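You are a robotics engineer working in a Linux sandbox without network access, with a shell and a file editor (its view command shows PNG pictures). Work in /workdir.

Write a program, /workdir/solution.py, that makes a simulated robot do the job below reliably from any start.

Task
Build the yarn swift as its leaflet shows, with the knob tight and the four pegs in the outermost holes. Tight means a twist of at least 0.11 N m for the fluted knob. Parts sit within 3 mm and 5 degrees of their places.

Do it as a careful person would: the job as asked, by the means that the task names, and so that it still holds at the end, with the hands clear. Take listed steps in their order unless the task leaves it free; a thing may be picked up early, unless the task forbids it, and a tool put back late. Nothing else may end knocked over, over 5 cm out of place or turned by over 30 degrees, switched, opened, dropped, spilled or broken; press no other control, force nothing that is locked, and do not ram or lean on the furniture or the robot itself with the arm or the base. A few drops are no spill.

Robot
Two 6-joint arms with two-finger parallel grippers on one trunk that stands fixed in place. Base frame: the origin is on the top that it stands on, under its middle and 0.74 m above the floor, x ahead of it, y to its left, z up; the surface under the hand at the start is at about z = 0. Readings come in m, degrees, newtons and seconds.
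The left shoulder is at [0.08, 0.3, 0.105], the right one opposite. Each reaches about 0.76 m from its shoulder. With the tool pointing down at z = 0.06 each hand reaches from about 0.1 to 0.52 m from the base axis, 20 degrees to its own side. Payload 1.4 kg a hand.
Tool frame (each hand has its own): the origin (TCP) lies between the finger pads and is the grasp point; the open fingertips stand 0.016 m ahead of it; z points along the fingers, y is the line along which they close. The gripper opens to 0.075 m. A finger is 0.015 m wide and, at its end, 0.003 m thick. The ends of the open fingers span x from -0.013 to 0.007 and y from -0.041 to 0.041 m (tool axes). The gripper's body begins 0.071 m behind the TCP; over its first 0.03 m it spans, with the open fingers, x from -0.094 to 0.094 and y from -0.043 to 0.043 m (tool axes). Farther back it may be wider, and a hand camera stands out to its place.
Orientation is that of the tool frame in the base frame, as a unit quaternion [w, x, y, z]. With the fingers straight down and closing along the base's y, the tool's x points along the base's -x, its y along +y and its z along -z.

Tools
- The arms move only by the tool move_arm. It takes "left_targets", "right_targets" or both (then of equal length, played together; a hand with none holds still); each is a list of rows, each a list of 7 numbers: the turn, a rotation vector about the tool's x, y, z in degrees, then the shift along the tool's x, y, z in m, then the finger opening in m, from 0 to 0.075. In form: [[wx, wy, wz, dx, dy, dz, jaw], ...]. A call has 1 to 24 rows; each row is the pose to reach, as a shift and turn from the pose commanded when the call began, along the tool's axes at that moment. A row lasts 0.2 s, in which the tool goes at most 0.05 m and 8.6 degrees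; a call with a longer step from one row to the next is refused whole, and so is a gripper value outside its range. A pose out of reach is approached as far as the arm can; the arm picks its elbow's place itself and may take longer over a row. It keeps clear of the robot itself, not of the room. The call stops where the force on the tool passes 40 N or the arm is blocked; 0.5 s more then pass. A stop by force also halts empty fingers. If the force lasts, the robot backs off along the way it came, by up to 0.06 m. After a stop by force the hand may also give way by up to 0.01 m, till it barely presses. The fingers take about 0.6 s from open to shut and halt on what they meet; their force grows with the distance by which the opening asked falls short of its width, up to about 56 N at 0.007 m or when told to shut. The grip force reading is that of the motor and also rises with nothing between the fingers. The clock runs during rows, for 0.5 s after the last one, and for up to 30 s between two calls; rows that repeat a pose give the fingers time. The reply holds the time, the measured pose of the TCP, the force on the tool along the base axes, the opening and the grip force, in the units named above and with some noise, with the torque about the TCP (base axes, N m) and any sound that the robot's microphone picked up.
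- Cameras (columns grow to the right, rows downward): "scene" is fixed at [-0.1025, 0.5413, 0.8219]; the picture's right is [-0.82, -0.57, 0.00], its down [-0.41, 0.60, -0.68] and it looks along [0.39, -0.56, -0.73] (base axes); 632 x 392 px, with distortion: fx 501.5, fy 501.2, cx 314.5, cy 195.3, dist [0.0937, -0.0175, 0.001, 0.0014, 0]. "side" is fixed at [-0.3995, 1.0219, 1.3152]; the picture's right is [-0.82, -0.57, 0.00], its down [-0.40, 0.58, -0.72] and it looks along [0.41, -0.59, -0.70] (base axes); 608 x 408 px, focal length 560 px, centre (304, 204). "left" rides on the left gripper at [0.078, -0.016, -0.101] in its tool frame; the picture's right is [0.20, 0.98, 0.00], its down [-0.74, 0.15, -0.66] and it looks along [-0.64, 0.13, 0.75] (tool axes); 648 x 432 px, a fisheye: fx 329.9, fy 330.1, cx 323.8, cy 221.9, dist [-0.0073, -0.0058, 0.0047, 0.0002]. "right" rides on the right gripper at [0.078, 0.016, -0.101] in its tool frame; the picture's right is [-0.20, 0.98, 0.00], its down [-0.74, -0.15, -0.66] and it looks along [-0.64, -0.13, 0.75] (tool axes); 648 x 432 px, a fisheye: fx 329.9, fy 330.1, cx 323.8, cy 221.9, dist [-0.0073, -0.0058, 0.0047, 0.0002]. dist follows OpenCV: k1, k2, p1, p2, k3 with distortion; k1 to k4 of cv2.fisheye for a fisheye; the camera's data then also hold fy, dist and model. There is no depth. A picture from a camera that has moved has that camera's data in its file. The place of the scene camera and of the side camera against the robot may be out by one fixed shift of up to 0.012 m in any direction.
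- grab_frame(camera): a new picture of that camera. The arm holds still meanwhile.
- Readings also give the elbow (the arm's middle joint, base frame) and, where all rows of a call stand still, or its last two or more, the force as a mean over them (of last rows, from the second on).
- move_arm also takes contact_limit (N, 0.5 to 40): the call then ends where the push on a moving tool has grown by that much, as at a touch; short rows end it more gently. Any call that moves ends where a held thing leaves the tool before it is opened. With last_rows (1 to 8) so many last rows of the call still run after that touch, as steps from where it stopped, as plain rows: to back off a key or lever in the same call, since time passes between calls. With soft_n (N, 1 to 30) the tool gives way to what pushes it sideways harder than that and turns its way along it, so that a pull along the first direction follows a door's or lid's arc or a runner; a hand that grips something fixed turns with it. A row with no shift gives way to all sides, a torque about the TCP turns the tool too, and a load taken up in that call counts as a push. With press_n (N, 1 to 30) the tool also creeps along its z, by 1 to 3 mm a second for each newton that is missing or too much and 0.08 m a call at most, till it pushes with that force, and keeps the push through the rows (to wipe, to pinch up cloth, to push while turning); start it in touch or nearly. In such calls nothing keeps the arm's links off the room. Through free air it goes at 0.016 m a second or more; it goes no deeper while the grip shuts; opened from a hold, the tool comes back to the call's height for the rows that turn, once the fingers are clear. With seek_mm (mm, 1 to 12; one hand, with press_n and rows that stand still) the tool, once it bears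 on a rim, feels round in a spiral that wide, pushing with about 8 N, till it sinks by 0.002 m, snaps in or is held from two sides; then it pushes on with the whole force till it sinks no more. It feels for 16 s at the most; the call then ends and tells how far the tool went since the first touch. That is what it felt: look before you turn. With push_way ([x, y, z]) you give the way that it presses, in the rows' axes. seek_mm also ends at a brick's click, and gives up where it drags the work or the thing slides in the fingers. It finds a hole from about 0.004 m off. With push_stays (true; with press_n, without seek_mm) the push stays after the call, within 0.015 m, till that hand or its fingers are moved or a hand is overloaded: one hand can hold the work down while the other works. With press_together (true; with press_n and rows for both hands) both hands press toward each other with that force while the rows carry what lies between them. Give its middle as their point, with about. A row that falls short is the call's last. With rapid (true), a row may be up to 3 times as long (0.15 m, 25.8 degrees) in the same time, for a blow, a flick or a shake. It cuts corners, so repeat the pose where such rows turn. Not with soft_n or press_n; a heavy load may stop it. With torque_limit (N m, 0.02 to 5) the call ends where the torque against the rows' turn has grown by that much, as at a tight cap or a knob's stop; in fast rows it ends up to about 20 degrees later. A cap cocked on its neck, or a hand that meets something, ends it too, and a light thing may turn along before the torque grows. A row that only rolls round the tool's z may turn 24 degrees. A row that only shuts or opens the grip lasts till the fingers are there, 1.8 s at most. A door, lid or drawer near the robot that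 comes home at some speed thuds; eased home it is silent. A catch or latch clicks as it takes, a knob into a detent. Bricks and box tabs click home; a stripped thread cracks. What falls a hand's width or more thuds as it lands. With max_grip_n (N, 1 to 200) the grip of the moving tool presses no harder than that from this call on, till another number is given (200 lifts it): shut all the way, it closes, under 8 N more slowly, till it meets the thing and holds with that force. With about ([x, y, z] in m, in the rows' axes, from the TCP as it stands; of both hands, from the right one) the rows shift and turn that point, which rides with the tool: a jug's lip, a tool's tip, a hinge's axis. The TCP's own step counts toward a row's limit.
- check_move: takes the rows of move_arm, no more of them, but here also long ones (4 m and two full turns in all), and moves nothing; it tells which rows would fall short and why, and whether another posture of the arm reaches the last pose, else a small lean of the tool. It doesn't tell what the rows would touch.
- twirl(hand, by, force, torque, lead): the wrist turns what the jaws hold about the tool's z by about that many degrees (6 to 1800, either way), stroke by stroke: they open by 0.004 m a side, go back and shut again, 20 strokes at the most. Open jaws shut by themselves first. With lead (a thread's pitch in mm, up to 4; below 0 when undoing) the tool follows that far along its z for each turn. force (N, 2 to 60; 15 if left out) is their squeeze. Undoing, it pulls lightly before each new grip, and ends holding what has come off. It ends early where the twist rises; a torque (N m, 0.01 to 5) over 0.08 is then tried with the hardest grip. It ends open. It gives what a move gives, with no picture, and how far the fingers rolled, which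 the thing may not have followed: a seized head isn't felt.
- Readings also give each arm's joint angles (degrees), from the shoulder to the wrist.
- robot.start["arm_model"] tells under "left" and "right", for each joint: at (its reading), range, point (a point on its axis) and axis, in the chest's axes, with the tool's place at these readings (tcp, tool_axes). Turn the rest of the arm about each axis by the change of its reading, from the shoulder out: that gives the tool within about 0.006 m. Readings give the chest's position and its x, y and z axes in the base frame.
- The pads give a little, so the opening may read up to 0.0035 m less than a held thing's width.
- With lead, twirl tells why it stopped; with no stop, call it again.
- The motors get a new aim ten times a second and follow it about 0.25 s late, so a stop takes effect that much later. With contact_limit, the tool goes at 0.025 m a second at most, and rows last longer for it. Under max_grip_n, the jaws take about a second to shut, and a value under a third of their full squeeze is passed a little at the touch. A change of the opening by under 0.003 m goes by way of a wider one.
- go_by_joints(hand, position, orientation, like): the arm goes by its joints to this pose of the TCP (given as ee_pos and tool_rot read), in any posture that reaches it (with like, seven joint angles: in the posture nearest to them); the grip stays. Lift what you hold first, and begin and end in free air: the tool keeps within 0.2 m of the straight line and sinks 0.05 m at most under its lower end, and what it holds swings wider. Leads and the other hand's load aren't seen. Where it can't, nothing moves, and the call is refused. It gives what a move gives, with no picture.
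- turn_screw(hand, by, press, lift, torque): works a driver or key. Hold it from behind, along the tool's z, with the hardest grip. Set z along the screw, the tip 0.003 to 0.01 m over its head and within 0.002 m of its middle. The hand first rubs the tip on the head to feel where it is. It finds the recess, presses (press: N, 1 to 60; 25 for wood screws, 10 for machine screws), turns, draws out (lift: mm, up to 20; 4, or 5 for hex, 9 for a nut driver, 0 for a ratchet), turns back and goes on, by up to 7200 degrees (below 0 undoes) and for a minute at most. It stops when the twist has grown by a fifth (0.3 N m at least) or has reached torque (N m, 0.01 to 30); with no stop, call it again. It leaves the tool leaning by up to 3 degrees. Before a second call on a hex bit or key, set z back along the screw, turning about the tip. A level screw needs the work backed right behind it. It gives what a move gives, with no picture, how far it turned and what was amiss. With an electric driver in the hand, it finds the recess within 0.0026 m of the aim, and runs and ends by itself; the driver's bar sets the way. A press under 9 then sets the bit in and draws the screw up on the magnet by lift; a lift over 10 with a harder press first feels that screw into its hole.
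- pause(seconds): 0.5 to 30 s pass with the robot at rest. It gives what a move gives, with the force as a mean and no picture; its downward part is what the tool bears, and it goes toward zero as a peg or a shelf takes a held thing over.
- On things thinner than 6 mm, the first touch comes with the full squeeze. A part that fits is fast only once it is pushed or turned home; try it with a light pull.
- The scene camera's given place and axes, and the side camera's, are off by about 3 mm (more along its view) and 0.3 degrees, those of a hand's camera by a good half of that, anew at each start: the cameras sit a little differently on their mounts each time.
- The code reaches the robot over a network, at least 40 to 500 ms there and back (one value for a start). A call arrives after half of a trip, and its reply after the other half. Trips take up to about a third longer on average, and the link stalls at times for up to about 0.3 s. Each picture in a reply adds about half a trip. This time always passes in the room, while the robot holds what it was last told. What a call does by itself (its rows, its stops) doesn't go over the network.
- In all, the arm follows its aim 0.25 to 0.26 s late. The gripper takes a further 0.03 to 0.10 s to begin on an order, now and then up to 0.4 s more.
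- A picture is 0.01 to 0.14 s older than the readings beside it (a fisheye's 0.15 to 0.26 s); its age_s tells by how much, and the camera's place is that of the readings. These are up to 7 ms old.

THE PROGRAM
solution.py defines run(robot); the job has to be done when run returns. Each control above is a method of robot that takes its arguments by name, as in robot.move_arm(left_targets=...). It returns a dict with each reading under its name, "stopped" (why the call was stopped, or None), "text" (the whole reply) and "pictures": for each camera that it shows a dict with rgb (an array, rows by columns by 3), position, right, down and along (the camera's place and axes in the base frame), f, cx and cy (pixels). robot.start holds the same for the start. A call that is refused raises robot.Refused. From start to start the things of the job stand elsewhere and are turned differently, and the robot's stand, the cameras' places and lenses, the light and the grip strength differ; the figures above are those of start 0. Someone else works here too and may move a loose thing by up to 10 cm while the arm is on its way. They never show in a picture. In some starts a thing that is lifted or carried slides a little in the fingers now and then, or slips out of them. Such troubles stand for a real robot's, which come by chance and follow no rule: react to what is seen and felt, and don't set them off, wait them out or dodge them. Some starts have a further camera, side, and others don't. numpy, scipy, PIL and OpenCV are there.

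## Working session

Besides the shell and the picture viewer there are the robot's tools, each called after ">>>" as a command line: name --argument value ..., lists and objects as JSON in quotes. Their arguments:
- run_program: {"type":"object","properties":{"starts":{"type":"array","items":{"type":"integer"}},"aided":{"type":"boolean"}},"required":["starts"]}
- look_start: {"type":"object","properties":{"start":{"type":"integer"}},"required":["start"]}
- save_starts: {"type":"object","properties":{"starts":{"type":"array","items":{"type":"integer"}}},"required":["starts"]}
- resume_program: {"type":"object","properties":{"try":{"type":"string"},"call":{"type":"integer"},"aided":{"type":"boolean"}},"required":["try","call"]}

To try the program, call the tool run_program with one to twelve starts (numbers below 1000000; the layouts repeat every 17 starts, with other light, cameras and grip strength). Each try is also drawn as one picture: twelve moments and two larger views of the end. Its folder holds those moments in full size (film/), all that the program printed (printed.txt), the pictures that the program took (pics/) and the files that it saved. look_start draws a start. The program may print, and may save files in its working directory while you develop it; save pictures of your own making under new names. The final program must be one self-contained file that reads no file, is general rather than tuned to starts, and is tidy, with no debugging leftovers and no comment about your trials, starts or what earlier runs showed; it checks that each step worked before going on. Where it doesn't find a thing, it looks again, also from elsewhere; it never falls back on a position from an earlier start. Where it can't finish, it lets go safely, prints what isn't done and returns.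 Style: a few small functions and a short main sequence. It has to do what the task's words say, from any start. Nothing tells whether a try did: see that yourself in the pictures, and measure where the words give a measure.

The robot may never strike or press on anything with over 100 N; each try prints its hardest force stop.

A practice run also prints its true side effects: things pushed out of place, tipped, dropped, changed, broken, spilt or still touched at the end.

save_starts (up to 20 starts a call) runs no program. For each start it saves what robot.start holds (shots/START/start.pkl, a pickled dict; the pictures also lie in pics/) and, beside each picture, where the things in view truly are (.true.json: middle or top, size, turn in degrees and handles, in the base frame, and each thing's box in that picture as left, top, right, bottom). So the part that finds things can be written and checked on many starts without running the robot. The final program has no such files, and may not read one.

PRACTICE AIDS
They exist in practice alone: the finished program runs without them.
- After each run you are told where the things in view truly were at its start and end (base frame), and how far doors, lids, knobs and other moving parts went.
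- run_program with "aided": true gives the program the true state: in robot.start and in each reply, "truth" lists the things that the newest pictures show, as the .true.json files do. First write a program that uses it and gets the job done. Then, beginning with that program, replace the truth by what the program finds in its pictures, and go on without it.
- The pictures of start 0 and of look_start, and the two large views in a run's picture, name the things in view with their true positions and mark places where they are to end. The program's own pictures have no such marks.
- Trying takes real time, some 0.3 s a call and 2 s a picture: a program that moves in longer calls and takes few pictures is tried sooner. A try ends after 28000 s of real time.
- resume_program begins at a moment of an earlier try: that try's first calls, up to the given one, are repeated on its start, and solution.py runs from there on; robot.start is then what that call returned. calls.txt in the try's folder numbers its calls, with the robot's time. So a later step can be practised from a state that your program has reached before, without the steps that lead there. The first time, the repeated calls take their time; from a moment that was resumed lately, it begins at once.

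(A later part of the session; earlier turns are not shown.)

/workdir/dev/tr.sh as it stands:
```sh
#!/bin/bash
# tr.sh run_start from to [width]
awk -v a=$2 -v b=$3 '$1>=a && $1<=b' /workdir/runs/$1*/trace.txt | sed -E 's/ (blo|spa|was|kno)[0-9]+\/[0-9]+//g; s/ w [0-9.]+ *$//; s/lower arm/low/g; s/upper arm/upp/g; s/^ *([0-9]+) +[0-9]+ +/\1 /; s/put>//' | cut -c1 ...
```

>>> run_program --starts '[88,101,86,90,91,89,97,98,93,87,85,99]' --aided true

```text
start 88: the program ran to its end; ended at 697 s after 364 calls; force stops 0; side effects: none; picture: runs/036_start88/film.png
truly, at the start (base frame, m): swift foot middle [0.346, 0.014, 0.045], turned 105.0 degrees; thick spacer middle [0.164, -0.011, 0.011], turned 8.0 degrees; nylon washer middle [0.156, 0.152, 0.004], turned -91.0 degrees; lower swift arm middle [0.5, 0.386, 0.01], turned -167.0 degrees; upper swift arm middle [0.356, -0.223, 0.01], turned -2.0 degrees; swift peg middle [0.235, 0.161, 0.072], turned -76.0 degrees; swift peg middle [0.279, 0.172, 0.072], turned -76.0 degrees; swift peg middle [0.323, 0.183, 0.072], turned -76.0 degrees; swift peg middle [0.366, 0.193, 0.072], turned -76.0 degrees; fluted knob middle [0.497, 0.27, 0.013], turned -127.0 degrees; peg block middle [0.301, 0.177, 0.012], turned -76.0 degrees; tulip bloom middle [0.4, 0.55, 0.02], turned -90.0 degrees; tulip bloom middle [0.3, 0.55, 0.02], turned -90.0 degrees; leaflet middle [0.644, 0.08, 0.133], turned -90.0 degrees; tulip bloom middle [0.35, 0.625, 0.02], turned -90.0 degrees; tulip bloom middle [0.45, 0.625, 0.02], turned -90.0 degrees
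truly, at the end (base frame, m): swift foot middle [0.307, -0.008, 0.045], turned 105.0 degrees; thick spacer middle [0.307, -0.008, 0.037], turned 39.0 degrees; nylon washer middle [0.308, -0.008, 0.072], turned -46.0 degrees; lower swift arm middle [0.307, -0.008, 0.058], turned 151.0 degrees; upper swift arm middle [0.307, -0.008, 0.058], turned 61.0 degrees; swift peg middle [0.235, 0.161, 0.072], turned -76.0 degrees; swift peg middle [0.279, 0.172, 0.072], turned -76.0 degrees; swift peg middle [0.323, 0.183, 0.072], turned -76.0 degrees; swift peg middle [0.366, 0.193, 0.072], turned -76.0 degrees; fluted knob middle [0.249, -0.015, 0.039], turned -15.0 degrees; tulip bloom middle [0.3, 0.55, 0.02], turned -90.0 degrees; tulip bloom middle [0.25, 0.625, 0.02], turned -90.0 degrees; tulip bloom middle [0.35, 0.625, 0.02], turned -90.0 degrees; tulip bloom middle [0.4, 0.55, 0.02], turned -90.0 degrees; tulip bloom middle [0.45, 0.625, 0.02], turned -90.0 degrees; peg block middle [0.301, 0.177, 0.012], turned -76.0 degrees
363 Stopped, because the knob does not get tight. Not done: the knob, the pegs.
364 retries 22 42:foot is not where it was. 77:left arm was stopped (stopped in row 1 ( 114:lower arm does not lie well in the hand. calls 364 sim 697 real 1043

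start 101: the program ran to its end; ended at 973 s after 480 calls; force stops 0; side effects: none; picture: runs/036_start101/film.png
truly, at the start (base frame, m): swift foot middle [0.291, -0.123, 0.045], turned -119.0 degrees; thick spacer middle [0.345, -0.508, 0.011], turned -61.0 degrees; nylon washer middle [0.121, -0.2, 0.004], turned 161.0 degrees; lower swift arm middle [0.377, 0.182, 0.01], turned 178.0 degrees; upper swift arm middle [0.32, -0.395, 0.01], turned -1.0 degrees; swift peg middle [0.186, 0.082, 0.072], turned -101.0 degrees; swift peg middle [0.231, 0.074, 0.072], turned -101.0 degrees; swift peg middle [0.275, 0.065, 0.072], turned -101.0 degrees; swift peg middle [0.319, 0.057, 0.072], turned -101.0 degrees; fluted knob middle [0.245, -0.279, 0.013], turned -6.0 degrees; tulip bloom middle [0.3, 0.35, 0.02], turned -90.0 degrees; tulip bloom middle [0.35, 0.425, 0.02], turned -90.0 degrees; leaflet middle [0.516, -0.116, 0.133], turned -90.0 degrees; tulip bloom middle [0.25, 0.425, 0.02], turned -90.0 degrees; tulip bloom middle [0.2, 0.35, 0.02], turned -90.0 degrees; peg block middle [0.253, 0.07, 0.012], turned -101.0 degrees
truly, at the end (base frame, m): swift foot middle [0.196, -0.068, 0.045], turned -119.0 degrees; thick spacer middle [0.196, -0.069, 0.037], turned -47.0 degrees; nylon washer middle [0.196, -0.068, 0.072], turned -156.0 degrees; lower swift arm middle [0.196, -0.068, 0.058], turned 120.0 degrees; upper swift arm middle [0.196, -0.069, 0.058], turned 31.0 degrees; swift peg middle [0.023, -0.17, 0.116], turned -104.0 degrees; swift peg middle [0.368, 0.033, 0.116], turned -135.0 degrees; swift peg middle [0.296, -0.242, 0.116], turned -105.0 degrees; swift peg middle [0.096, 0.104, 0.116], turned -135.0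 degrees; fluted knob middle [0.196, -0.068, 0.09], turned 2.0 degrees; tulip bloom middle [0.15, 0.425, 0.02], turned -90.0 degrees; tulip bloom middle [0.25, 0.425, 0.02], turned -90.0 degrees; soil pad middle [0.145, 0.65, 0.026], turned -90.0 degrees; tulip bloom middle [0.2, 0.35, 0.02], turned -90.0 degrees; clay planter middle [0.27, 0.65, 0.023], turned -90.0 degrees; tulip bloom middle [0.35, 0.425, 0.02], turned -90.0 degrees
479 The yarn swift is built.
480 retries 0 calls 480 sim 973 real 1562

start 86: the program ran to its end; ended at 888 s after 485 calls; force stops 0; side effects: none; picture: runs/036_start86/film.png
truly, at the start (base frame, m): swift foot middle [0.409, -0.296, 0.045], turned -7.0 degrees; thick spacer middle [0.169, -0.431, 0.011], turned 58.0 degrees; nylon washer middle [0.29, -0.471, 0.004], turned -108.0 degrees; lower swift arm middle [0.308, -0.024, 0.01], turned 2.0 degrees; upper swift arm middle [0.227, -0.532, 0.01], turned 179.0 degrees; swift peg middle [0.182, -0.151, 0.072], turned -89.0 degrees; swift peg middle [0.227, -0.15, 0.072], turned -89.0 degrees; swift peg middle [0.272, -0.15, 0.072], turned -89.0 degrees; swift peg middle [0.317, -0.149, 0.072], turned -89.0 degrees; fluted knob middle [0.279, -0.343, 0.013], turned 45.0 degrees; tulip bloom middle [0.35, 0.225, 0.02], turned -90.0 degrees; tulip bloom middle [0.45, 0.225, 0.02], turned -90.0 degrees; tulip bloom middle [0.4, 0.15, 0.02], turned -90.0 degrees; clay planter middle [0.37, 0.45, 0.023], turned -90.0 degrees; tulip bloom middle [0.25, 0.225, 0.02], turned -90.0 degrees; tulip bloom middle [0.3, 0.15, 0.02], turned -90.0 degrees
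truly, at the end (base frame, m): swift foot middle [0.355, -0.324, 0.045], turned -14.0 degrees; thick spacer middle [0.354, -0.324, 0.037], turned 124.0 degrees; nylon washer middle [0.355, -0.324, 0.072], turned -112.0 degrees; lower swift arm middle [0.355, -0.324, 0.058], turned 54.0 degrees; upper swift arm middle [0.355, -0.324, 0.058], turned -36.0 degrees; swift peg middle [0.238, -0.485, 0.116], turned 129.0 degrees; swift peg middle [0.472, -0.162, 0.116], turned -147.0 degrees; swift peg middle [0.516, -0.442, 0.116], turned -111.0 degrees; swift peg middle [0.194, -0.205, 0.116], turned -81.0 degrees; fluted knob middle [0.355, -0.324, 0.09], turned -7.0 degrees; soil pad middle [0.245, 0.45, 0.026], turned -90.0 degrees; crochet toadstool middle [0.235, 0.675, 0.04], turned -90.0 degrees; tulip stem middle [0.276, 0.673, 0.074], turned -90.0 degrees; tulip stem middle [0.321, 0.674, 0.074], turned -90.0 degrees; clay planter middle [0.37, 0.45, 0.023], turned -90.0 degrees; tulip stem middle [0.359, 0.676, 0.074], turned -90.0 degrees
484 The yarn swift is built.
485 retries 1 224:knob is not where it was. calls 485 sim 888 real 1475

start 90: the program ran to its end; ended at 87 s after 48 calls; force stops 0; side effects: none; picture: runs/036_start90/film.png
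truly, at the start (base frame, m): swift foot middle [0.261, -0.03, 0.045], turned -18.0 degrees; thick spacer middle [0.415, -0.093, 0.011], turned 52.0 degrees; nylon washer middle [0.483, -0.123, 0.004], turned 105.0 degrees; lower swift arm middle [0.139, 0.237, 0.01], turned 45.0 degrees; upper swift arm middle [0.488, -0.244, 0.01], turned 51.0 degrees; swift peg middle [0.138, 0.065, 0.072], turned -36.0 degrees; swift peg middle [0.165, 0.101, 0.072], turned -36.0 degrees; swift peg middle [0.192, 0.137, 0.072], turned -36.0 degrees; swift peg middle [0.218, 0.173, 0.072], turned -36.0 degrees; fluted knob middle [0.365, -0.225, 0.013], turned 35.0 degrees; leaflet middle [0.492, 0.157, 0.133], turned -38.0 degrees; peg block middle [0.178, 0.119, 0.012], turned -36.0 degrees; tulip bloom middle [0.0, 0.354, 0.02], turned -45.0 degrees; tulip bloom middle [-0.018, 0.442, 0.02], turned -45.0 degrees; tulip bloom middle [-0.071, 0.283, 0.02], turned -45.0 degrees; tulip bloom middle [-0.088, 0.371, 0.02], turned -45.0 degrees
truly, at the end (base frame, m): swift foot middle [0.261, -0.03, 0.045], turned -18.0 degrees; thick spacer middle [0.415, -0.093, 0.011], turned 52.0 degrees; nylon washer middle [0.483, -0.123, 0.004], turned 105.0 degrees; lower swift arm middle [0.139, 0.237, 0.01], turned 45.0 degrees; upper swift arm middle [0.488, -0.244, 0.01], turned 51.0 degrees; swift peg middle [0.138, 0.065, 0.072], turned -36.0 degrees; swift peg middle [0.165, 0.101, 0.072], turned -36.0 degrees; swift peg middle [0.192, 0.137, 0.072], turned -36.0 degrees; swift peg middle [0.218, 0.173, 0.072], turned -36.0 degrees; fluted knob middle [0.365, -0.225, 0.013], turned 35.0 degrees; tulip bloom middle [-0.018, 0.442, 0.02], turned -45.0 degrees; tulip bloom middle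 [0.0, 0.354, 0.02], turned -45.0 degrees; tulip bloom middle [-0.088, 0.371, 0.02], turned -45.0 degrees; tulip bloom middle [-0.071, 0.283, 0.02], turned -45.0 degrees; leaflet middle [-0.05, 0.727, 0.133], turned -45.0 degrees; peg block middle [0.178, 0.119, 0.012], turned -36.0 degrees
47 Stopped, because the left arm was stopped (left hand out of reach, approached as far as the arm can). Not done: the spacer, the lower arm, the upper arm, the washer, the knob, the pegs.
48 retries 2 35:left arm was stopped (left hand out of r 41:left arm was stopped (left hand out of r calls 48 sim 87 real 163

start 91: the program ran to its end; ended at 818 s after 450 calls; force stops 0; side effects: none; picture: runs/036_start91/film.png
truly, at the start (base frame, m): swift foot middle [0.4, 0.031, 0.045], turned 44.0 degrees; thick spacer middle [0.232, 0.11, 0.011], turned -73.0 degrees; nylon washer middle [0.4, -0.23, 0.004], turned 154.0 degrees; lower swift arm middle [0.384, 0.338, 0.01], turned -178.0 degrees; upper swift arm middle [0.25, -0.137, 0.01], turned 4.0 degrees; swift peg middle [0.363, 0.195, 0.072], turned -88.0 degrees; swift peg middle [0.407, 0.197, 0.072], turned -88.0 degrees; swift peg middle [0.452, 0.198, 0.072], turned -88.0 degrees; swift peg middle [0.497, 0.2, 0.072], turned -88.0 degrees; fluted knob middle [0.18, -0.063, 0.013], turned -167.0 degrees; peg block middle [0.43, 0.197, 0.012], turned -88.0 degrees; tulip bloom middle [0.4, 0.55, 0.02], turned -90.0 degrees; tulip bloom middle [0.3, 0.55, 0.02], turned -90.0 degrees; leaflet middle [0.643, 0.057, 0.133], turned -90.0 degrees; tulip bloom middle [0.35, 0.625, 0.02], turned -90.0 degrees; tulip bloom middle [0.45, 0.625, 0.02], turned -90.0 degrees
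truly, at the end (base frame, m): swift foot middle [0.275, 0.082, 0.045], turned 35.0 degrees; thick spacer middle [0.275, 0.082, 0.037], turned -48.0 degrees; nylon washer middle [0.275, 0.082, 0.072], turned 149.0 degrees; lower swift arm middle [0.275, 0.082, 0.058], turned 177.0 degrees; upper swift arm middle [0.275, 0.082, 0.058], turned 87.0 degrees; swift peg middle [0.265, -0.118, 0.116], turned -137.0 degrees; swift peg middle [0.474, 0.071, 0.116], turned -108.0 degrees; swift peg middle [0.285, 0.281, 0.116], turned -78.0 degrees; swift peg middle [0.075, 0.092, 0.116], turned -109.0 degrees; fluted knob middle [0.275, 0.082, 0.09], turned -162.0 degrees; tulip bloom middle [0.3, 0.55, 0.02], turned -90.0 degrees; tulip bloom middle [0.25, 0.625, 0.02], turned -90.0 degrees; tulip bloom middle [0.35, 0.625, 0.02], turned -90.0 degrees; tulip bloom middle [0.4, 0.55, 0.02], turned -90.0 degrees; tulip bloom middle [0.45, 0.625, 0.02], turned -90.0 degrees; soil pad middle [0.245, 0.85, 0.026], turned -90.0 degrees
449 The yarn swift is built.
450 retries 1 41:foot is not where it was. calls 450 sim 818 real 1390

start 89: the program ran to its end; ended at 860 s after 447 calls; force stops 0; side effects: none; picture: runs/036_start89/film.png
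truly, at the start (base frame, m): swift foot middle [0.297, 0.186, 0.045], turned -17.0 degrees; thick spacer middle [0.194, 0.029, 0.011], turned 165.0 degrees; nylon washer middle [0.329, 0.05, 0.004], turned -93.0 degrees; lower swift arm middle [0.484, 0.338, 0.01], turned 94.0 degrees; upper swift arm middle [0.28, -0.103, 0.01], turned 4.0 degrees; swift peg middle [0.266, 0.394, 0.072], turned -95.0 degrees; swift peg middle [0.311, 0.39, 0.072], turned -95.0 degrees; swift peg middle [0.356, 0.386, 0.072], turned -95.0 degrees; swift peg middle [0.401, 0.382, 0.072], turned -95.0 degrees; fluted knob middle [0.431, -0.207, 0.013], turned 115.0 degrees; tulip bloom middle [0.25, 0.725, 0.02], turned -90.0 degrees; tulip bloom middle [0.3, 0.65, 0.02], turned -90.0 degrees; tulip bloom middle [0.35, 0.725, 0.02], turned -90.0 degrees; tulip bloom middle [0.4, 0.65, 0.02], turned -90.0 degrees; tulip bloom middle [0.45, 0.725, 0.02], turned -90.0 degrees; peg block middle [0.333, 0.388, 0.012], turned -95.0 degrees
truly, at the end (base frame, m): swift foot middle [0.297, 0.187, 0.045], turned -18.0 degrees; thick spacer middle [0.298, 0.187, 0.037], turned 157.0 degrees; nylon washer middle [0.297, 0.187, 0.072], turned -94.0 degrees; lower swift arm middle [0.297, 0.187, 0.058], turned 37.0 degrees; upper swift arm middle [0.297, 0.187, 0.058], turned -54.0 degrees; swift peg middle [0.179, 0.348, 0.116], turned -99.0 degrees; swift peg middle [0.137, 0.068, 0.116], turned -127.0 degrees; swift peg middle [0.457, 0.307, 0.116], turned -98.0 degrees; swift peg middle [0.416, 0.026, 0.116], turned -98.0 degrees; fluted knob middle [0.297, 0.187, 0.09], turned 134.0 degrees; tulip bloom middle [0.3, 0.65, 0.02], turned -90.0 degrees; peg block middle [0.332, 0.388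, 0.012], turned -95.0 degrees; tulip bloom middle [0.25, 0.725, 0.02], turned -90.0 degrees; tulip bloom middle [0.4, 0.65, 0.02], turned -90.0 degrees; tulip bloom middle [0.35, 0.725, 0.02], turned -90.0 degrees; tulip bloom middle [0.45, 0.725, 0.02], turned -90.0 degrees
446 The yarn swift is built.
447 retries 0 calls 447 sim 860 real 1426

start 97: the program ran to its end; ended at 1061 s after 580 calls; force stops 0; side effects: none; picture: runs/036_start97/film.png
truly, at the start (base frame, m): swift foot middle [0.36, 0.008, 0.045], turned -95.0 degrees; thick spacer middle [0.157, -0.224, 0.011], turned -46.0 degrees; nylon washer middle [0.434, -0.135, 0.004], turned 9.0 degrees; lower swift arm middle [0.405, 0.302, 0.01], turned -20.0 degrees; upper swift arm middle [0.35, -0.375, 0.01], turned 58.0 degrees; swift peg middle [0.319, 0.155, 0.072], turned -95.0 degrees; swift peg middle [0.364, 0.151, 0.072], turned -95.0 degrees; swift peg middle [0.409, 0.147, 0.072], turned -95.0 degrees; swift peg middle [0.454, 0.143, 0.072], turned -95.0 degrees; fluted knob middle [0.139, -0.079, 0.013], turned -32.0 degrees; tulip bloom middle [0.4, 0.45, 0.02], turned -90.0 degrees; peg block middle [0.386, 0.149, 0.012], turned -95.0 degrees; tulip bloom middle [0.3, 0.45, 0.02], turned -90.0 degrees; tulip bloom middle [0.35, 0.525, 0.02], turned -90.0 degrees; tulip bloom middle [0.45, 0.525, 0.02], turned -90.0 degrees; tulip bloom middle [0.25, 0.525, 0.02], turned -90.0 degrees
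truly, at the end (base frame, m): swift foot middle [0.288, 0.03, 0.045], turned -152.0 degrees; thick spacer middle [0.287, 0.03, 0.037], turned -145.0 degrees; nylon washer middle [0.288, 0.03, 0.072], turned -109.0 degrees; lower swift arm middle [0.288, 0.03, 0.058], turned -74.0 degrees; upper swift arm middle [0.288, 0.03, 0.058], turned 15.0 degrees; swift peg middle [0.344, -0.162, 0.116], turned -178.0 degrees; swift peg middle [0.481, 0.083, 0.116], turned -117.0 degrees; swift peg middle [0.095, -0.023, 0.116], turned -60.0 degrees; swift peg middle [0.232, 0.222, 0.116], turned -87.0 degrees; fluted knob middle [0.288, 0.03, 0.09], turned -41.0 degrees; tulip bloom middle [0.25, 0.525, 0.02], turned -90.0 degrees; tulip bloom middle [0.3, 0.45, 0.02], turned -90.0 degrees; tulip bloom middle [0.35, 0.525, 0.02], turned -90.0 degrees; tulip bloom middle [0.4, 0.45, 0.02], turned -90.0 degrees; soil pad middle [0.245, 0.75, 0.026], turned -90.0 degrees; tulip bloom middle [0.45, 0.525, 0.02], turned -90.0 degrees
579 The yarn swift is built.
580 retries 3 452:peg does not find its hole. 491:peg does not find its hole. 534:peg does not find its hole. calls 580 sim 1061 real 1684

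start 98: the program ran to its end; ended at 805 s after 467 calls; force stops 0; side effects: none; picture: runs/036_start98/film.png
truly, at the start (base frame, m): swift foot middle [0.393, -0.25, 0.045], turned 152.0 degrees; thick spacer middle [0.213, -0.246, 0.011], turned -175.0 degrees; nylon washer middle [0.238, -0.149, 0.004], turned -102.0 degrees; lower swift arm middle [0.454, 0.117, 0.01], turned 178.0 degrees; upper swift arm middle [0.24, -0.483, 0.01], turned 0.0 degrees; swift peg middle [0.229, -0.028, 0.072], turned -108.0 degrees; swift peg middle [0.272, -0.042, 0.072], turned -108.0 degrees; swift peg middle [0.314, -0.056, 0.072], turned -108.0 degrees; swift peg middle [0.357, -0.07, 0.072], turned -108.0 degrees; fluted knob middle [0.232, -0.324, 0.013], turned -167.0 degrees; tulip bloom middle [0.4, 0.25, 0.02], turned -90.0 degrees; tulip bloom middle [0.35, 0.325, 0.02], turned -90.0 degrees; tulip bloom middle [0.45, 0.325, 0.02], turned -90.0 degrees; tulip bloom middle [0.3, 0.25, 0.02], turned -90.0 degrees; tulip bloom middle [0.25, 0.325, 0.02], turned -90.0 degrees; leaflet middle [0.633, -0.217, 0.133], turned -87.0 degrees
truly, at the end (base frame, m): swift foot middle [0.356, -0.28, 0.045], turned 155.0 degrees; thick spacer middle [0.356, -0.28, 0.037], turned -159.0 degrees; nylon washer middle [0.356, -0.28, 0.072], turned -112.0 degrees; lower swift arm middle [0.356, -0.279, 0.058], turned 151.0 degrees; upper swift arm middle [0.356, -0.279, 0.058], turned 61.0 degrees; swift peg middle [0.182, -0.182, 0.116], turned -104.0 degrees; swift peg middle [0.531, -0.377, 0.116], turned -104.0 degrees; swift peg middle [0.454, -0.105, 0.116], turned -134.0 degrees; swift peg middle [0.258, -0.453, 0.116], turned -134.0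 degrees; fluted knob middle [0.356, -0.28, 0.09], turned 154.0 degrees; soil pad middle [0.245, 0.55, 0.026], turned -90.0 degrees; tulip bloom middle [0.25, 0.325, 0.02], turned -90.0 degrees; clay planter middle [0.37, 0.55, 0.023], turned -90.0 degrees; tulip bloom middle [0.35, 0.325, 0.02], turned -90.0 degrees; tulip bloom middle [0.3, 0.25, 0.02], turned -90.0 degrees; tulip bloom middle [0.45, 0.325, 0.02], turned -90.0 degrees
466 The yarn swift is built.
467 retries 0 calls 467 sim 805 real 1409

start 93: the program ran to its end; ended at 746 s after 409 calls; force stops 0; side effects: none; picture: runs/036_start93/film.png
truly, at the start (base frame, m): swift foot middle [0.324, -0.116, 0.045], turned 5.0 degrees; thick spacer middle [0.192, -0.181, 0.011], turned -3.0 degrees; nylon washer middle [0.113, -0.172, 0.004], turned 112.0 degrees; lower swift arm middle [0.333, 0.189, 0.01], turned 8.0 degrees; upper swift arm middle [0.391, -0.39, 0.01], turned 4.0 degrees; swift peg middle [0.281, 0.06, 0.072], turned -98.0 degrees; swift peg middle [0.326, 0.054, 0.072], turned -98.0 degrees; swift peg middle [0.37, 0.048, 0.072], turned -98.0 degrees; swift peg middle [0.415, 0.041, 0.072], turned -98.0 degrees; fluted knob middle [0.312, -0.283, 0.013], turned -67.0 degrees; tulip bloom middle [0.4, 0.35, 0.02], turned -90.0 degrees; tulip bloom middle [0.3, 0.35, 0.02], turned -90.0 degrees; tulip bloom middle [0.35, 0.425, 0.02], turned -90.0 degrees; tulip bloom middle [0.45, 0.425, 0.02], turned -90.0 degrees; tulip bloom middle [0.25, 0.425, 0.02], turned -90.0 degrees; leaflet middle [0.595, -0.122, 0.133], turned -90.0 degrees
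truly, at the end (base frame, m): swift foot middle [0.324, -0.116, 0.045], turned 5.0 degrees; thick spacer middle [0.324, -0.116, 0.037], turned -4.0 degrees; nylon washer middle [0.324, -0.115, 0.072], turned 123.0 degrees; lower swift arm middle [0.324, -0.115, 0.058], turned -43.0 degrees; upper swift arm middle [0.324, -0.115, 0.058], turned 47.0 degrees; swift peg middle [0.461, 0.03, 0.116], turned -114.0 degrees; swift peg middle [0.187, -0.261, 0.116], turned -150.0 degrees; swift peg middle [0.472, -0.25, 0.116], turned -117.0 degrees; swift peg middle [0.177, 0.02, 0.116], turned 179.0 degrees; fluted knob middle [0.324, -0.116, 0.09], turned -59.0 degrees; tulip bloom middle [0.25, 0.425, 0.02], turned -90.0 degrees; soil pad middle [0.245, 0.65, 0.026], turned -90.0 degrees; tulip bloom middle [0.35, 0.425, 0.02], turned -90.0 degrees; tulip bloom middle [0.3, 0.35, 0.02], turned -90.0 degrees; clay planter middle [0.37, 0.65, 0.023], turned -90.0 degrees; tulip bloom middle [0.4, 0.35, 0.02], turned -90.0 degrees
408 The yarn swift is built.
409 retries 0 calls 409 sim 746 real 1249

start 87: the program ran to its end; ended at 927 s after 465 calls; force stops 0; side effects: none; picture: runs/036_start87/film.png
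truly, at the start (base frame, m): swift foot middle [0.408, -0.046, 0.045], turned -117.0 degrees; thick spacer middle [0.399, -0.2, 0.011], turned -107.0 degrees; nylon washer middle [0.325, -0.215, 0.004], turned 68.0 degrees; lower swift arm middle [0.364, 0.295, 0.01], turned -3.0 degrees; upper swift arm middle [0.375, -0.319, 0.01], turned 173.0 degrees; swift peg middle [0.247, 0.167, 0.072], turned -104.0 degrees; swift peg middle [0.291, 0.156, 0.072], turned -104.0 degrees; swift peg middle [0.334, 0.145, 0.072], turned -104.0 degrees; swift peg middle [0.378, 0.134, 0.072], turned -104.0 degrees; fluted knob middle [0.26, 0.022, 0.013], turned 84.0 degrees; tulip bloom middle [0.4, 0.45, 0.02], turned -90.0 degrees; peg block middle [0.313, 0.151, 0.012], turned -104.0 degrees; tulip bloom middle [0.3, 0.45, 0.02], turned -90.0 degrees; tulip bloom middle [0.35, 0.525, 0.02], turned -90.0 degrees; tulip bloom middle [0.45, 0.525, 0.02], turned -90.0 degrees; tulip bloom middle [0.25, 0.525, 0.02], turned -90.0 degrees
truly, at the end (base frame, m): swift foot middle [0.318, -0.091, 0.045], turned -122.0 degrees; thick spacer middle [0.318, -0.09, 0.037], turned -113.0 degrees; nylon washer middle [0.318, -0.091, 0.072], turned 96.0 degrees; lower swift arm middle [0.318, -0.091, 0.058], turned -34.0 degrees; upper swift arm middle [0.318, -0.091, 0.058], turned -124.0 degrees; swift peg middle [0.483, -0.204, 0.116], turned -47.0 degrees; swift peg middle [0.208, -0.257, 0.116], turned -154.0 degrees; swift peg middle [0.154, 0.023, 0.116], turned -138.0 degrees; swift peg middle [0.429, 0.076, 0.116], turned -109.0 degrees; fluted knob middle [0.318, -0.091, 0.09], turned 162.0 degrees; tulip bloom middle [0.25, 0.525, 0.02], turned -90.0 degrees; tulip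 bloom middle [0.3, 0.45, 0.02], turned -90.0 degrees; tulip bloom middle [0.35, 0.525, 0.02], turned -90.0 degrees; tulip bloom middle [0.4, 0.45, 0.02], turned -90.0 degrees; soil pad middle [0.245, 0.75, 0.026], turned -90.0 degrees; tulip bloom middle [0.45, 0.525, 0.02], turned -90.0 degrees
464 The yarn swift is built.
465 retries 0 calls 465 sim 927 real 1468

start 85: the program ran to its end; ended at 911 s after 439 calls; force stops 0; side effects: none; picture: runs/036_start85/film.png
truly, at the start (base frame, m): swift foot middle [0.279, -0.151, 0.045], turned 93.0 degrees; thick spacer middle [0.135, -0.175, 0.011], turned -39.0 degrees; nylon washer middle [0.151, -0.067, 0.004], turned 127.0 degrees; lower swift arm middle [0.444, 0.27, 0.01], turned 180.0 degrees; upper swift arm middle [0.389, -0.4, 0.01], turned -168.0 degrees; swift peg middle [0.124, 0.064, 0.072], turned -92.0 degrees; swift peg middle [0.169, 0.063, 0.072], turned -92.0 degrees; swift peg middle [0.214, 0.062, 0.072], turned -92.0 degrees; swift peg middle [0.259, 0.06, 0.072], turned -92.0 degrees; fluted knob middle [0.437, -0.215, 0.013], turned -81.0 degrees; tulip bloom middle [0.35, 0.4, 0.02], turned -90.0 degrees; tulip bloom middle [0.4, 0.475, 0.02], turned -90.0 degrees; tulip bloom middle [0.25, 0.4, 0.02], turned -90.0 degrees; tulip bloom middle [0.3, 0.475, 0.02], turned -90.0 degrees; tulip bloom middle [0.2, 0.475, 0.02], turned -90.0 degrees; leaflet middle [0.601, -0.067, 0.133], turned -90.0 degrees
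truly, at the end (base frame, m): swift foot middle [0.316, -0.078, 0.045], turned 97.0 degrees; thick spacer middle [0.316, -0.078, 0.037], turned -6.0 degrees; nylon washer middle [0.316, -0.079, 0.072], turned 116.0 degrees; lower swift arm middle [0.316, -0.079, 0.058], turned 155.0 degrees; upper swift arm middle [0.315, -0.079, 0.058], turned -115.0 degrees; swift peg middle [0.497, -0.162, 0.116], turned -128.0 degrees; swift peg middle [0.4, 0.103, 0.116], turned -98.0 degrees; swift peg middle [0.134, 0.005, 0.116], turned -129.0 degrees; swift peg middle [0.231, -0.26, 0.116], turned -114.0 degrees; fluted knob middle [0.316, -0.078, 0.09], turned -86.0 degrees; tulip bloom middle [0.2, 0.475, 0.02], turned -90.0 degrees; tulip bloom middle [0.25, 0.4, 0.02], turned -90.0 degrees; soil pad middle [0.195, 0.7, 0.026], turned -90.0 degrees; tulip bloom middle [0.4, 0.475, 0.02], turned -90.0 degrees; clay planter middle [0.32, 0.7, 0.023], turned -90.0 degrees
438 The yarn swift is built.
439 retries 1 39:foot is not where it was. calls 439 sim 910 real 1423

start 99: the program ran to its end; ended at 731 s after 421 calls; force stops 0; side effects: none; picture: runs/036_start99/film.png
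truly, at the start (base frame, m): swift foot middle [0.327, -0.169, 0.045], turned -79.0 degrees; thick spacer middle [0.175, -0.193, 0.011], turned 64.0 degrees; nylon washer middle [0.446, -0.333, 0.004], turned -169.0 degrees; lower swift arm middle [0.357, 0.14, 0.01], turned -1.0 degrees; upper swift arm middle [0.435, -0.492, 0.01], turned -168.0 degrees; swift peg middle [0.119, 0.002, 0.072], turned -100.0 degrees; swift peg middle [0.163, -0.006, 0.072], turned -100.0 degrees; swift peg middle [0.207, -0.014, 0.072], turned -100.0 degrees; swift peg middle [0.251, -0.022, 0.072], turned -100.0 degrees; fluted knob middle [0.332, -0.328, 0.013], turned 163.0 degrees; tulip bloom middle [0.35, 0.3, 0.02], turned -90.0 degrees; tulip bloom middle [0.4, 0.375, 0.02], turned -90.0 degrees; tulip bloom middle [0.3, 0.375, 0.02], turned -90.0 degrees; tulip bloom middle [0.25, 0.3, 0.02], turned -90.0 degrees; tulip bloom middle [0.2, 0.375, 0.02], turned -90.0 degrees; leaflet middle [0.603, -0.17, 0.133], turned -90.0 degrees
truly, at the end (base frame, m): swift foot middle [0.327, -0.169, 0.045], turned -79.0 degrees; thick spacer middle [0.326, -0.168, 0.037], turned 77.0 degrees; nylon washer middle [0.326, -0.169, 0.072], turned -128.0 degrees; lower swift arm middle [0.326, -0.169, 0.058], turned 61.0 degrees; upper swift arm middle [0.326, -0.169, 0.058], turned 151.0 degrees; swift peg middle [0.23, -0.344, 0.116], turned -178.0 degrees; swift peg middle [0.152, -0.071, 0.116], turned -134.0 degrees; swift peg middle [0.501, -0.266, 0.116], turned -106.0 degrees; swift peg middle [0.422, 0.006, 0.116], turned -103.0 degrees; fluted knob middle [0.327, -0.169, 0.09], turned 150.0 degrees; soil pad middle [0.195, 0.6, 0.026], turned -90.0 degrees; tulip bloom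 middle [0.2, 0.375, 0.02], turned -90.0 degrees; tulip bloom middle [0.3, 0.375, 0.02], turned -90.0 degrees; clay planter middle [0.32, 0.6, 0.023], turned -90.0 degrees; tulip bloom middle [0.25, 0.3, 0.02], turned -90.0 degrees; tulip bloom middle [0.4, 0.375, 0.02], turned -90.0 degrees
420 The yarn swift is built.
421 retries 0 calls 421 sim 731 real 1249
```

```bash
cd /workdir/dev; ./tr.sh 036_start90 28 48 330; echo; grep -E '!!!|===' ../runs/036_start88/trace.txt | cut -c1-200
```

```text
28 r survey 9 tcp [231.4 -300.6 211.0] lag [0.2 -0.2 0.3 0.0 -0.0 0.0] miss [1.4 -0.6 1.0]
28 FIND foot True 12 [0.91] [259.8 -29.7 -0.0]
28 FIND low True 12 [0.95] [139.7 238.7 0.0]
28 FIND upp True 12 [0.92] [489.0 -242.9 -0.1]
28 FIND block True 12 [0.98] [179.6 120.4 0.1]
28 FIND spacer True 12 [0.98] [416.1 -92.7 -0.0]
28 FIND washer True 12 [0.87] [484.2 -122.6 -0.0]
28 FIND knob True 12 [0.96] [365.7 -224.0 -0.0]
28 === DRAG low [139.6 238.8 0.0] by [32.0 -29.8 0.0 -0.0 0.0 -2.4]
29 r drag>travel>park 11 tcp [174.6 -496.1 201.9] lag [-0.3 0.3 0.2 -0.7 -0.1 0.1] miss [-0.4 3.1 2.0]
30 l drag>drag>travel 9 tcp [182.3 280.6 71.6] lag [-0.2 0.4 0.7 -0.6 0.3 -0.3] miss [0.1 -0.5 3.5]
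31 LOOK drag>drag low95/85 peg93/40 low err [0.7 1.9 -0.0] tilt 0.1/0 yaw -0.3
32 l drag>drag>settle 5 tcp [184.4 279.5 46.9] lag [0.3 -0.0 0.9 -0.5 0.2 0.0] miss [2.0 -1.6 3.8] w 60.2 left hand out of reach, approached as far as the arm can left hand out of reach, approached as far as the arm can: row 5 (row 5: the arm would meet the robot's body; short by 0.003 m and 0.0 degrees)
33 l drag>drag 3 tcp [184.4 279.5 46.9] lag [-0.0 0.0 0.0 -0.0 0.0 -0.0] miss [-0.0 -0.0 0.0]
34 l drag>drag>set_jaw 3 tcp [184.3 279.5 46.9] lag [0.0 0.0 -0.0 -0.0 -0.0 0.0] miss [-0.1 -0.0 0.0]
35 l drag>drag>rise 6 tcp [183.1 280.7 96.0] lag [-0.3 -0.1 -0.2 -0.2 -0.1 -0.1] miss [-1.2 1.1 -0.9]
35 !!! Beginning the step anew, because the left arm was stopped (left hand out of reach, approached as far as the arm can).
35 === DRAG low [139.7 238.9 -0.0] by [32.0 -29.8 0.0 0.0 -0.0 -2.4]
36 l drag>drag>travel 3 tcp [183.0 283.6 67.6] lag [-1.0 -0.0 -0.1 0.3 0.1 -1.1] miss [0.6 2.2 -0.4]
37 LOOK drag>drag low95/77 peg92/40 low err [0.6 1.4 -0.0] tilt 0.1/0 yaw -0.2
38 l drag>drag>settle 4 tcp [183.7 284.1 49.8] lag [-1.4 0.3 1.4 -1.2 0.0 -1.0] miss [1.5 3.0 6.7] w 60.2 left hand out of reach, approached as far as the arm can left hand out of reach, approached as far as the arm can: row 2 (row 2: the arm would meet the robot's body; short by 0.007 m and 0.0 degrees)
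39 l drag>drag 3 tcp [183.7 284.1 49.8] lag [-0.0 0.0 0.0 -0.0 0.0 -0.0] miss [-0.0 -0.0 0.0]
40 l drag>drag>set_jaw 3 tcp [183.7 284.1 49.8] lag [-0.0 0.0 0.0 -0.0 0.0 -0.0] miss [-0.0 -0.0 0.0]
41 l drag>drag>rise 6 tcp [181.8 283.3 98.9] lag [0.5 0.1 -0.2 -0.3 -0.0 0.5] miss [-1.8 -0.8 -0.9]
41 !!! Beginning the step anew, because the left arm was stopped (left hand out of reach, approached as far as the arm can).
41 === DRAG low [139.6 238.4 -0.0] by [32.0 -29.8 -0.0 -0.0 -0.0 -2.4]
42 l drag>drag>travel 3 tcp [180.6 282.9 66.4] lag [-0.6 0.1 -0.4 0.0 0.0 -0.7] miss [-1.6 2.0 -1.5]
43 LOOK drag>drag low95/86 peg93/40 low err [0.8 2.1 -0.0] tilt 0.1/0 yaw -0.4
44 l drag>drag>settle 4 tcp [181.5 283.3 55.9] lag [-0.5 0.5 2.8 -3.4 -0.2 -0.4] miss [-1.0 2.0 13.1] w 60.2 left hand out of reach, approached as far as the arm can left hand out of reach, approached as far as the arm can: row 2 (row 2: the arm would meet the robot's body; short by 0.013 m and 0.0 degrees)
45 l drag>drag 3 tcp [181.4 283.3 55.8] lag [0.0 0.0 -0.0 0.0 -0.0 0.0] miss [-0.1 -0.0 -0.1]
46 l drag>drag>set_jaw 3 tcp [181.4 283.3 55.8] lag [0.0 0.0 -0.0 0.0 -0.0 0.0] miss [-0.1 -0.0 -0.1]
47 l drag>drag>rise 6 tcp [179.3 282.4 104.1] lag [0.4 0.2 -0.4 -0.1 0.1 0.4] miss [-2.0 -0.8 -1.6]
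47 !!! Stopped, because the left arm was stopped (left hand out of reach, approached as far as the arm can). Not done: the spacer, the low, the upp, the washer, the knob, the pegs.
47 
48 l park 8 tcp [160.3 472.7 198.2] lag [0.7 -0.1 -0.3 0.1 -0.8 0.4] miss [0.2 -0.4 -1.8]
48 !!! retries 2 35:left arm was stopped (left hand out of r 41:left arm was stopped (left hand out of r calls 48 sim 87 real 163

 28    43 === PICK spacer right [163.4 -12.6 -0.1] posture [70.20 0.31 0.02 -10.55 19.99 0.01]
 40    86 === PUT spacer right [347.2 11.6 26.0] posture [47.34 0.42 0.04 10.96 21.43 0.50]
 42    90 !!! Trying again, because the foot is not where it was.
 43    93 === PUT spacer right [279.5 26.2 26.1] posture [56.07 0.39 0.04 32.34 21.25 0.46]
 64   120 === PICK foot left [278.9 25.7 0.4] posture [-51.37 0.35 0.07 6.30 9.93 -0.16]
 77   174 !!! Trying again, because the left arm was stopped (stopped in row 1 (left hand): the held thing left the tool; the commanded pose is now the measured one).
 80   177 === PICK foot right [276.4 29.0 0.0] posture [56.67 0.39 0.07 -12.19 9.99 -0.01]
 94   203 === PUT foot right [308.9 -4.3 0.0] posture [49.91 0.39 0.07 -4.73 8.67 -0.12]
100   216 === PICK lower arm left [502.0 386.0 0.1] posture [11.12 0.48 0.02 1.63 20.06 0.00]
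114   241 !!! Trying again, because the lower arm does not lie well in the hand.
118   250 === PICK lower arm left [500.4 387.4 0.1] posture [11.38 0.48 0.02 2.12 20.02 -0.00]
130   269 === PUT lower arm left [308.0 -8.0 48.0] posture [-49.60 0.43 0.07 19.63 19.86 -0.18]
152   309 === PICK upper arm right [355.8 -223.9 -0.5] posture [12.85 0.34 0.02 -15.31 10.17 -0.16]
163   330 === PUT upper arm right [306.7 -7.9 48.4] posture [50.67 0.41 0.07 10.38 10.13 0.01]
182   359 === PICK washer left [156.6 151.6 -0.0] posture [-56.94 0.18 0.02 -62.71 19.96 -0.02]
193   382 === PUT washer left [307.6 -8.5 68.4] posture [-51.27 0.40 0.09 -21.04 20.59 -0.36]
208   412 === PICK knob left [498.8 271.0 -0.5] posture [-3.78 0.44 0.02 -16.04 19.98 -0.08]
217   426 === PUT knob left [307.3 -7.9 85.4] posture [-51.34 0.39 0.11 20.54 20.78 0.84]
230   447 !!! Trying again, because the knob does not sit in its place.
232   450 === PICK knob right [306.9 -8.8 85.4] posture [49.72 0.38 0.11 -3.50 20.21 -0.03]
239   466 !!! Trying again, because the grip on the knob is 7 mm wide.
241   470 === PICK knob left [307.5 -8.2 85.3] posture [-51.24 0.40 0.11 7.45 20.02 0.24]
250   489 !!! Trying again, because the grip on the knob is 7 mm wide.
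252   492 === PICK knob right [306.5 -9.1 85.3] posture [49.72 0.38 0.11 26.44 20.18 -0.14]
259   509 !!! Trying again, because the grip on the knob is 7 mm wide.
261   513 === PICK knob left [307.1 -8.6 85.3] posture [-51.33 0.40 0.11 22.65 20.08 0.22]
268   529 !!! Trying again, because the grip on the knob is 7 mm wide.
270   533 === PICK knob left [306.9 -8.7 85.3] posture [-51.36 0.40 0.11 37.52 20.13 0.19]
277   543 !!! Trying again, because the grip on the knob is 7 mm wide.
279   547 === PICK knob right [306.9 -8.9 85.3] posture [49.70 0.38 0.11 -3.25 20.22 -0.04]
288   566 !!! Trying again, because the grip on the knob is 7 mm wide.
290   570 === PICK knob right [307.2 -8.3 85.2] posture [49.72 0.38 0.11 41.88 20.13 -0.19]
297   580 !!! Trying again, because the grip on the knob is 7 mm wide.
299   584 === PICK knob right [306.9 -8.3 85.2] posture [49.76 0.38 0.11 11.43 20.21 -0.09]
307   596 !!! Trying again, because the grip on the knob is 7 mm wide.
309   600 !!! Beginning the step anew, because the knob could not be put in its place.
315   616 !!! Trying again, because the knob is not in the hand.
321   626 !!! Trying again, because the knob is not in the hand.
327   635 !!! Trying again, because the knob is not in the hand.
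333   645 !!! Trying again, because the knob is not in the hand.
335   648 !!! Beginning the step anew, because the knob does not get tight.
340   656 !!! Trying again, because the knob is not in the hand.
346   665 !!! Trying again, because the knob is not in the hand.
355   679 !!! Trying again, because the knob is not in the hand.
361   689 !!! Trying again, because the knob is not in the hand.
363   692 !!! Stopped, because the knob does not get tight. Not done: the knob, the pegs.
364   697 !!! retries 22 42:foot is not where it was. 77:left arm was stopped (stopped in row 1 ( 114:lower arm does not lie well in the hand. calls 364 sim 697 real 1043
```

```bash
cd /workdir/dev; ls; ls versions; wc -l src/*; ls ../runs | tail -20
```

```text
ba0.py
ba7.pkl
base.py
build.py
cal7.txt
col.py
ed.py
em0.py
exp.py
exp_base.py
exp_body.py
exp_catch.py
exp_near.py
exp_near2.py
exp_step.py
fing.py
fit0.py
geo.py
hook.py
kin0.py
lay.py
lint.py
mask_left.npy
mask_right.npy
mkstate.py
mont.py
off.py
poses7.pkl
replay.py
resume.py
sol.py
src
t1.py
t2.py
t_al.py
t_base.py
t_base2.py
t_base3.py
t_base4.py
t_det.py
t_dry.py
t_ev.py
t_fr.py
t_fr2.py
t_gap.py
t_gap2.py
t_gl.py
t_hook.py
t_ins.py
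t_l5.py
t_l5b.py
t_lf.py
t_miss.py
t_mv.py
t_near.py
t_osc.py
t_osc2.py
t_peg.py
t_peg2.py
t_peg3.py
t_pl.py
t_px.py
t_r.py
t_red.py
t_rm.py
t_room.py
t_rooms.py
t_sag.py
t_seq.py
t_show.py
t_sl.py
t_st.py
t_x.py
t_y.py
t_z.py
tr.sh
versions
vis.py
v01.py
v02.py
v02b.py
v03.py
v04.py
v05.py
v06.py
v07.py
v08.py
  234 src/10_geometry.py
  149 src/20_filter.py
  228 src/30_vision.py
  231 src/40_search.py
  548 src/50_plan.py
  235 src/60_motion.py
  349 src/70_job.py
 1974 total
030_start60
030_start75
030_start79
031_start79
032_start60
033_start60
034_start60
035_start60
036_start101
036_start85
036_start86
036_start87
036_start88
036_start89
036_start90
036_start91
036_start93
036_start97
036_start98
036_start99
```

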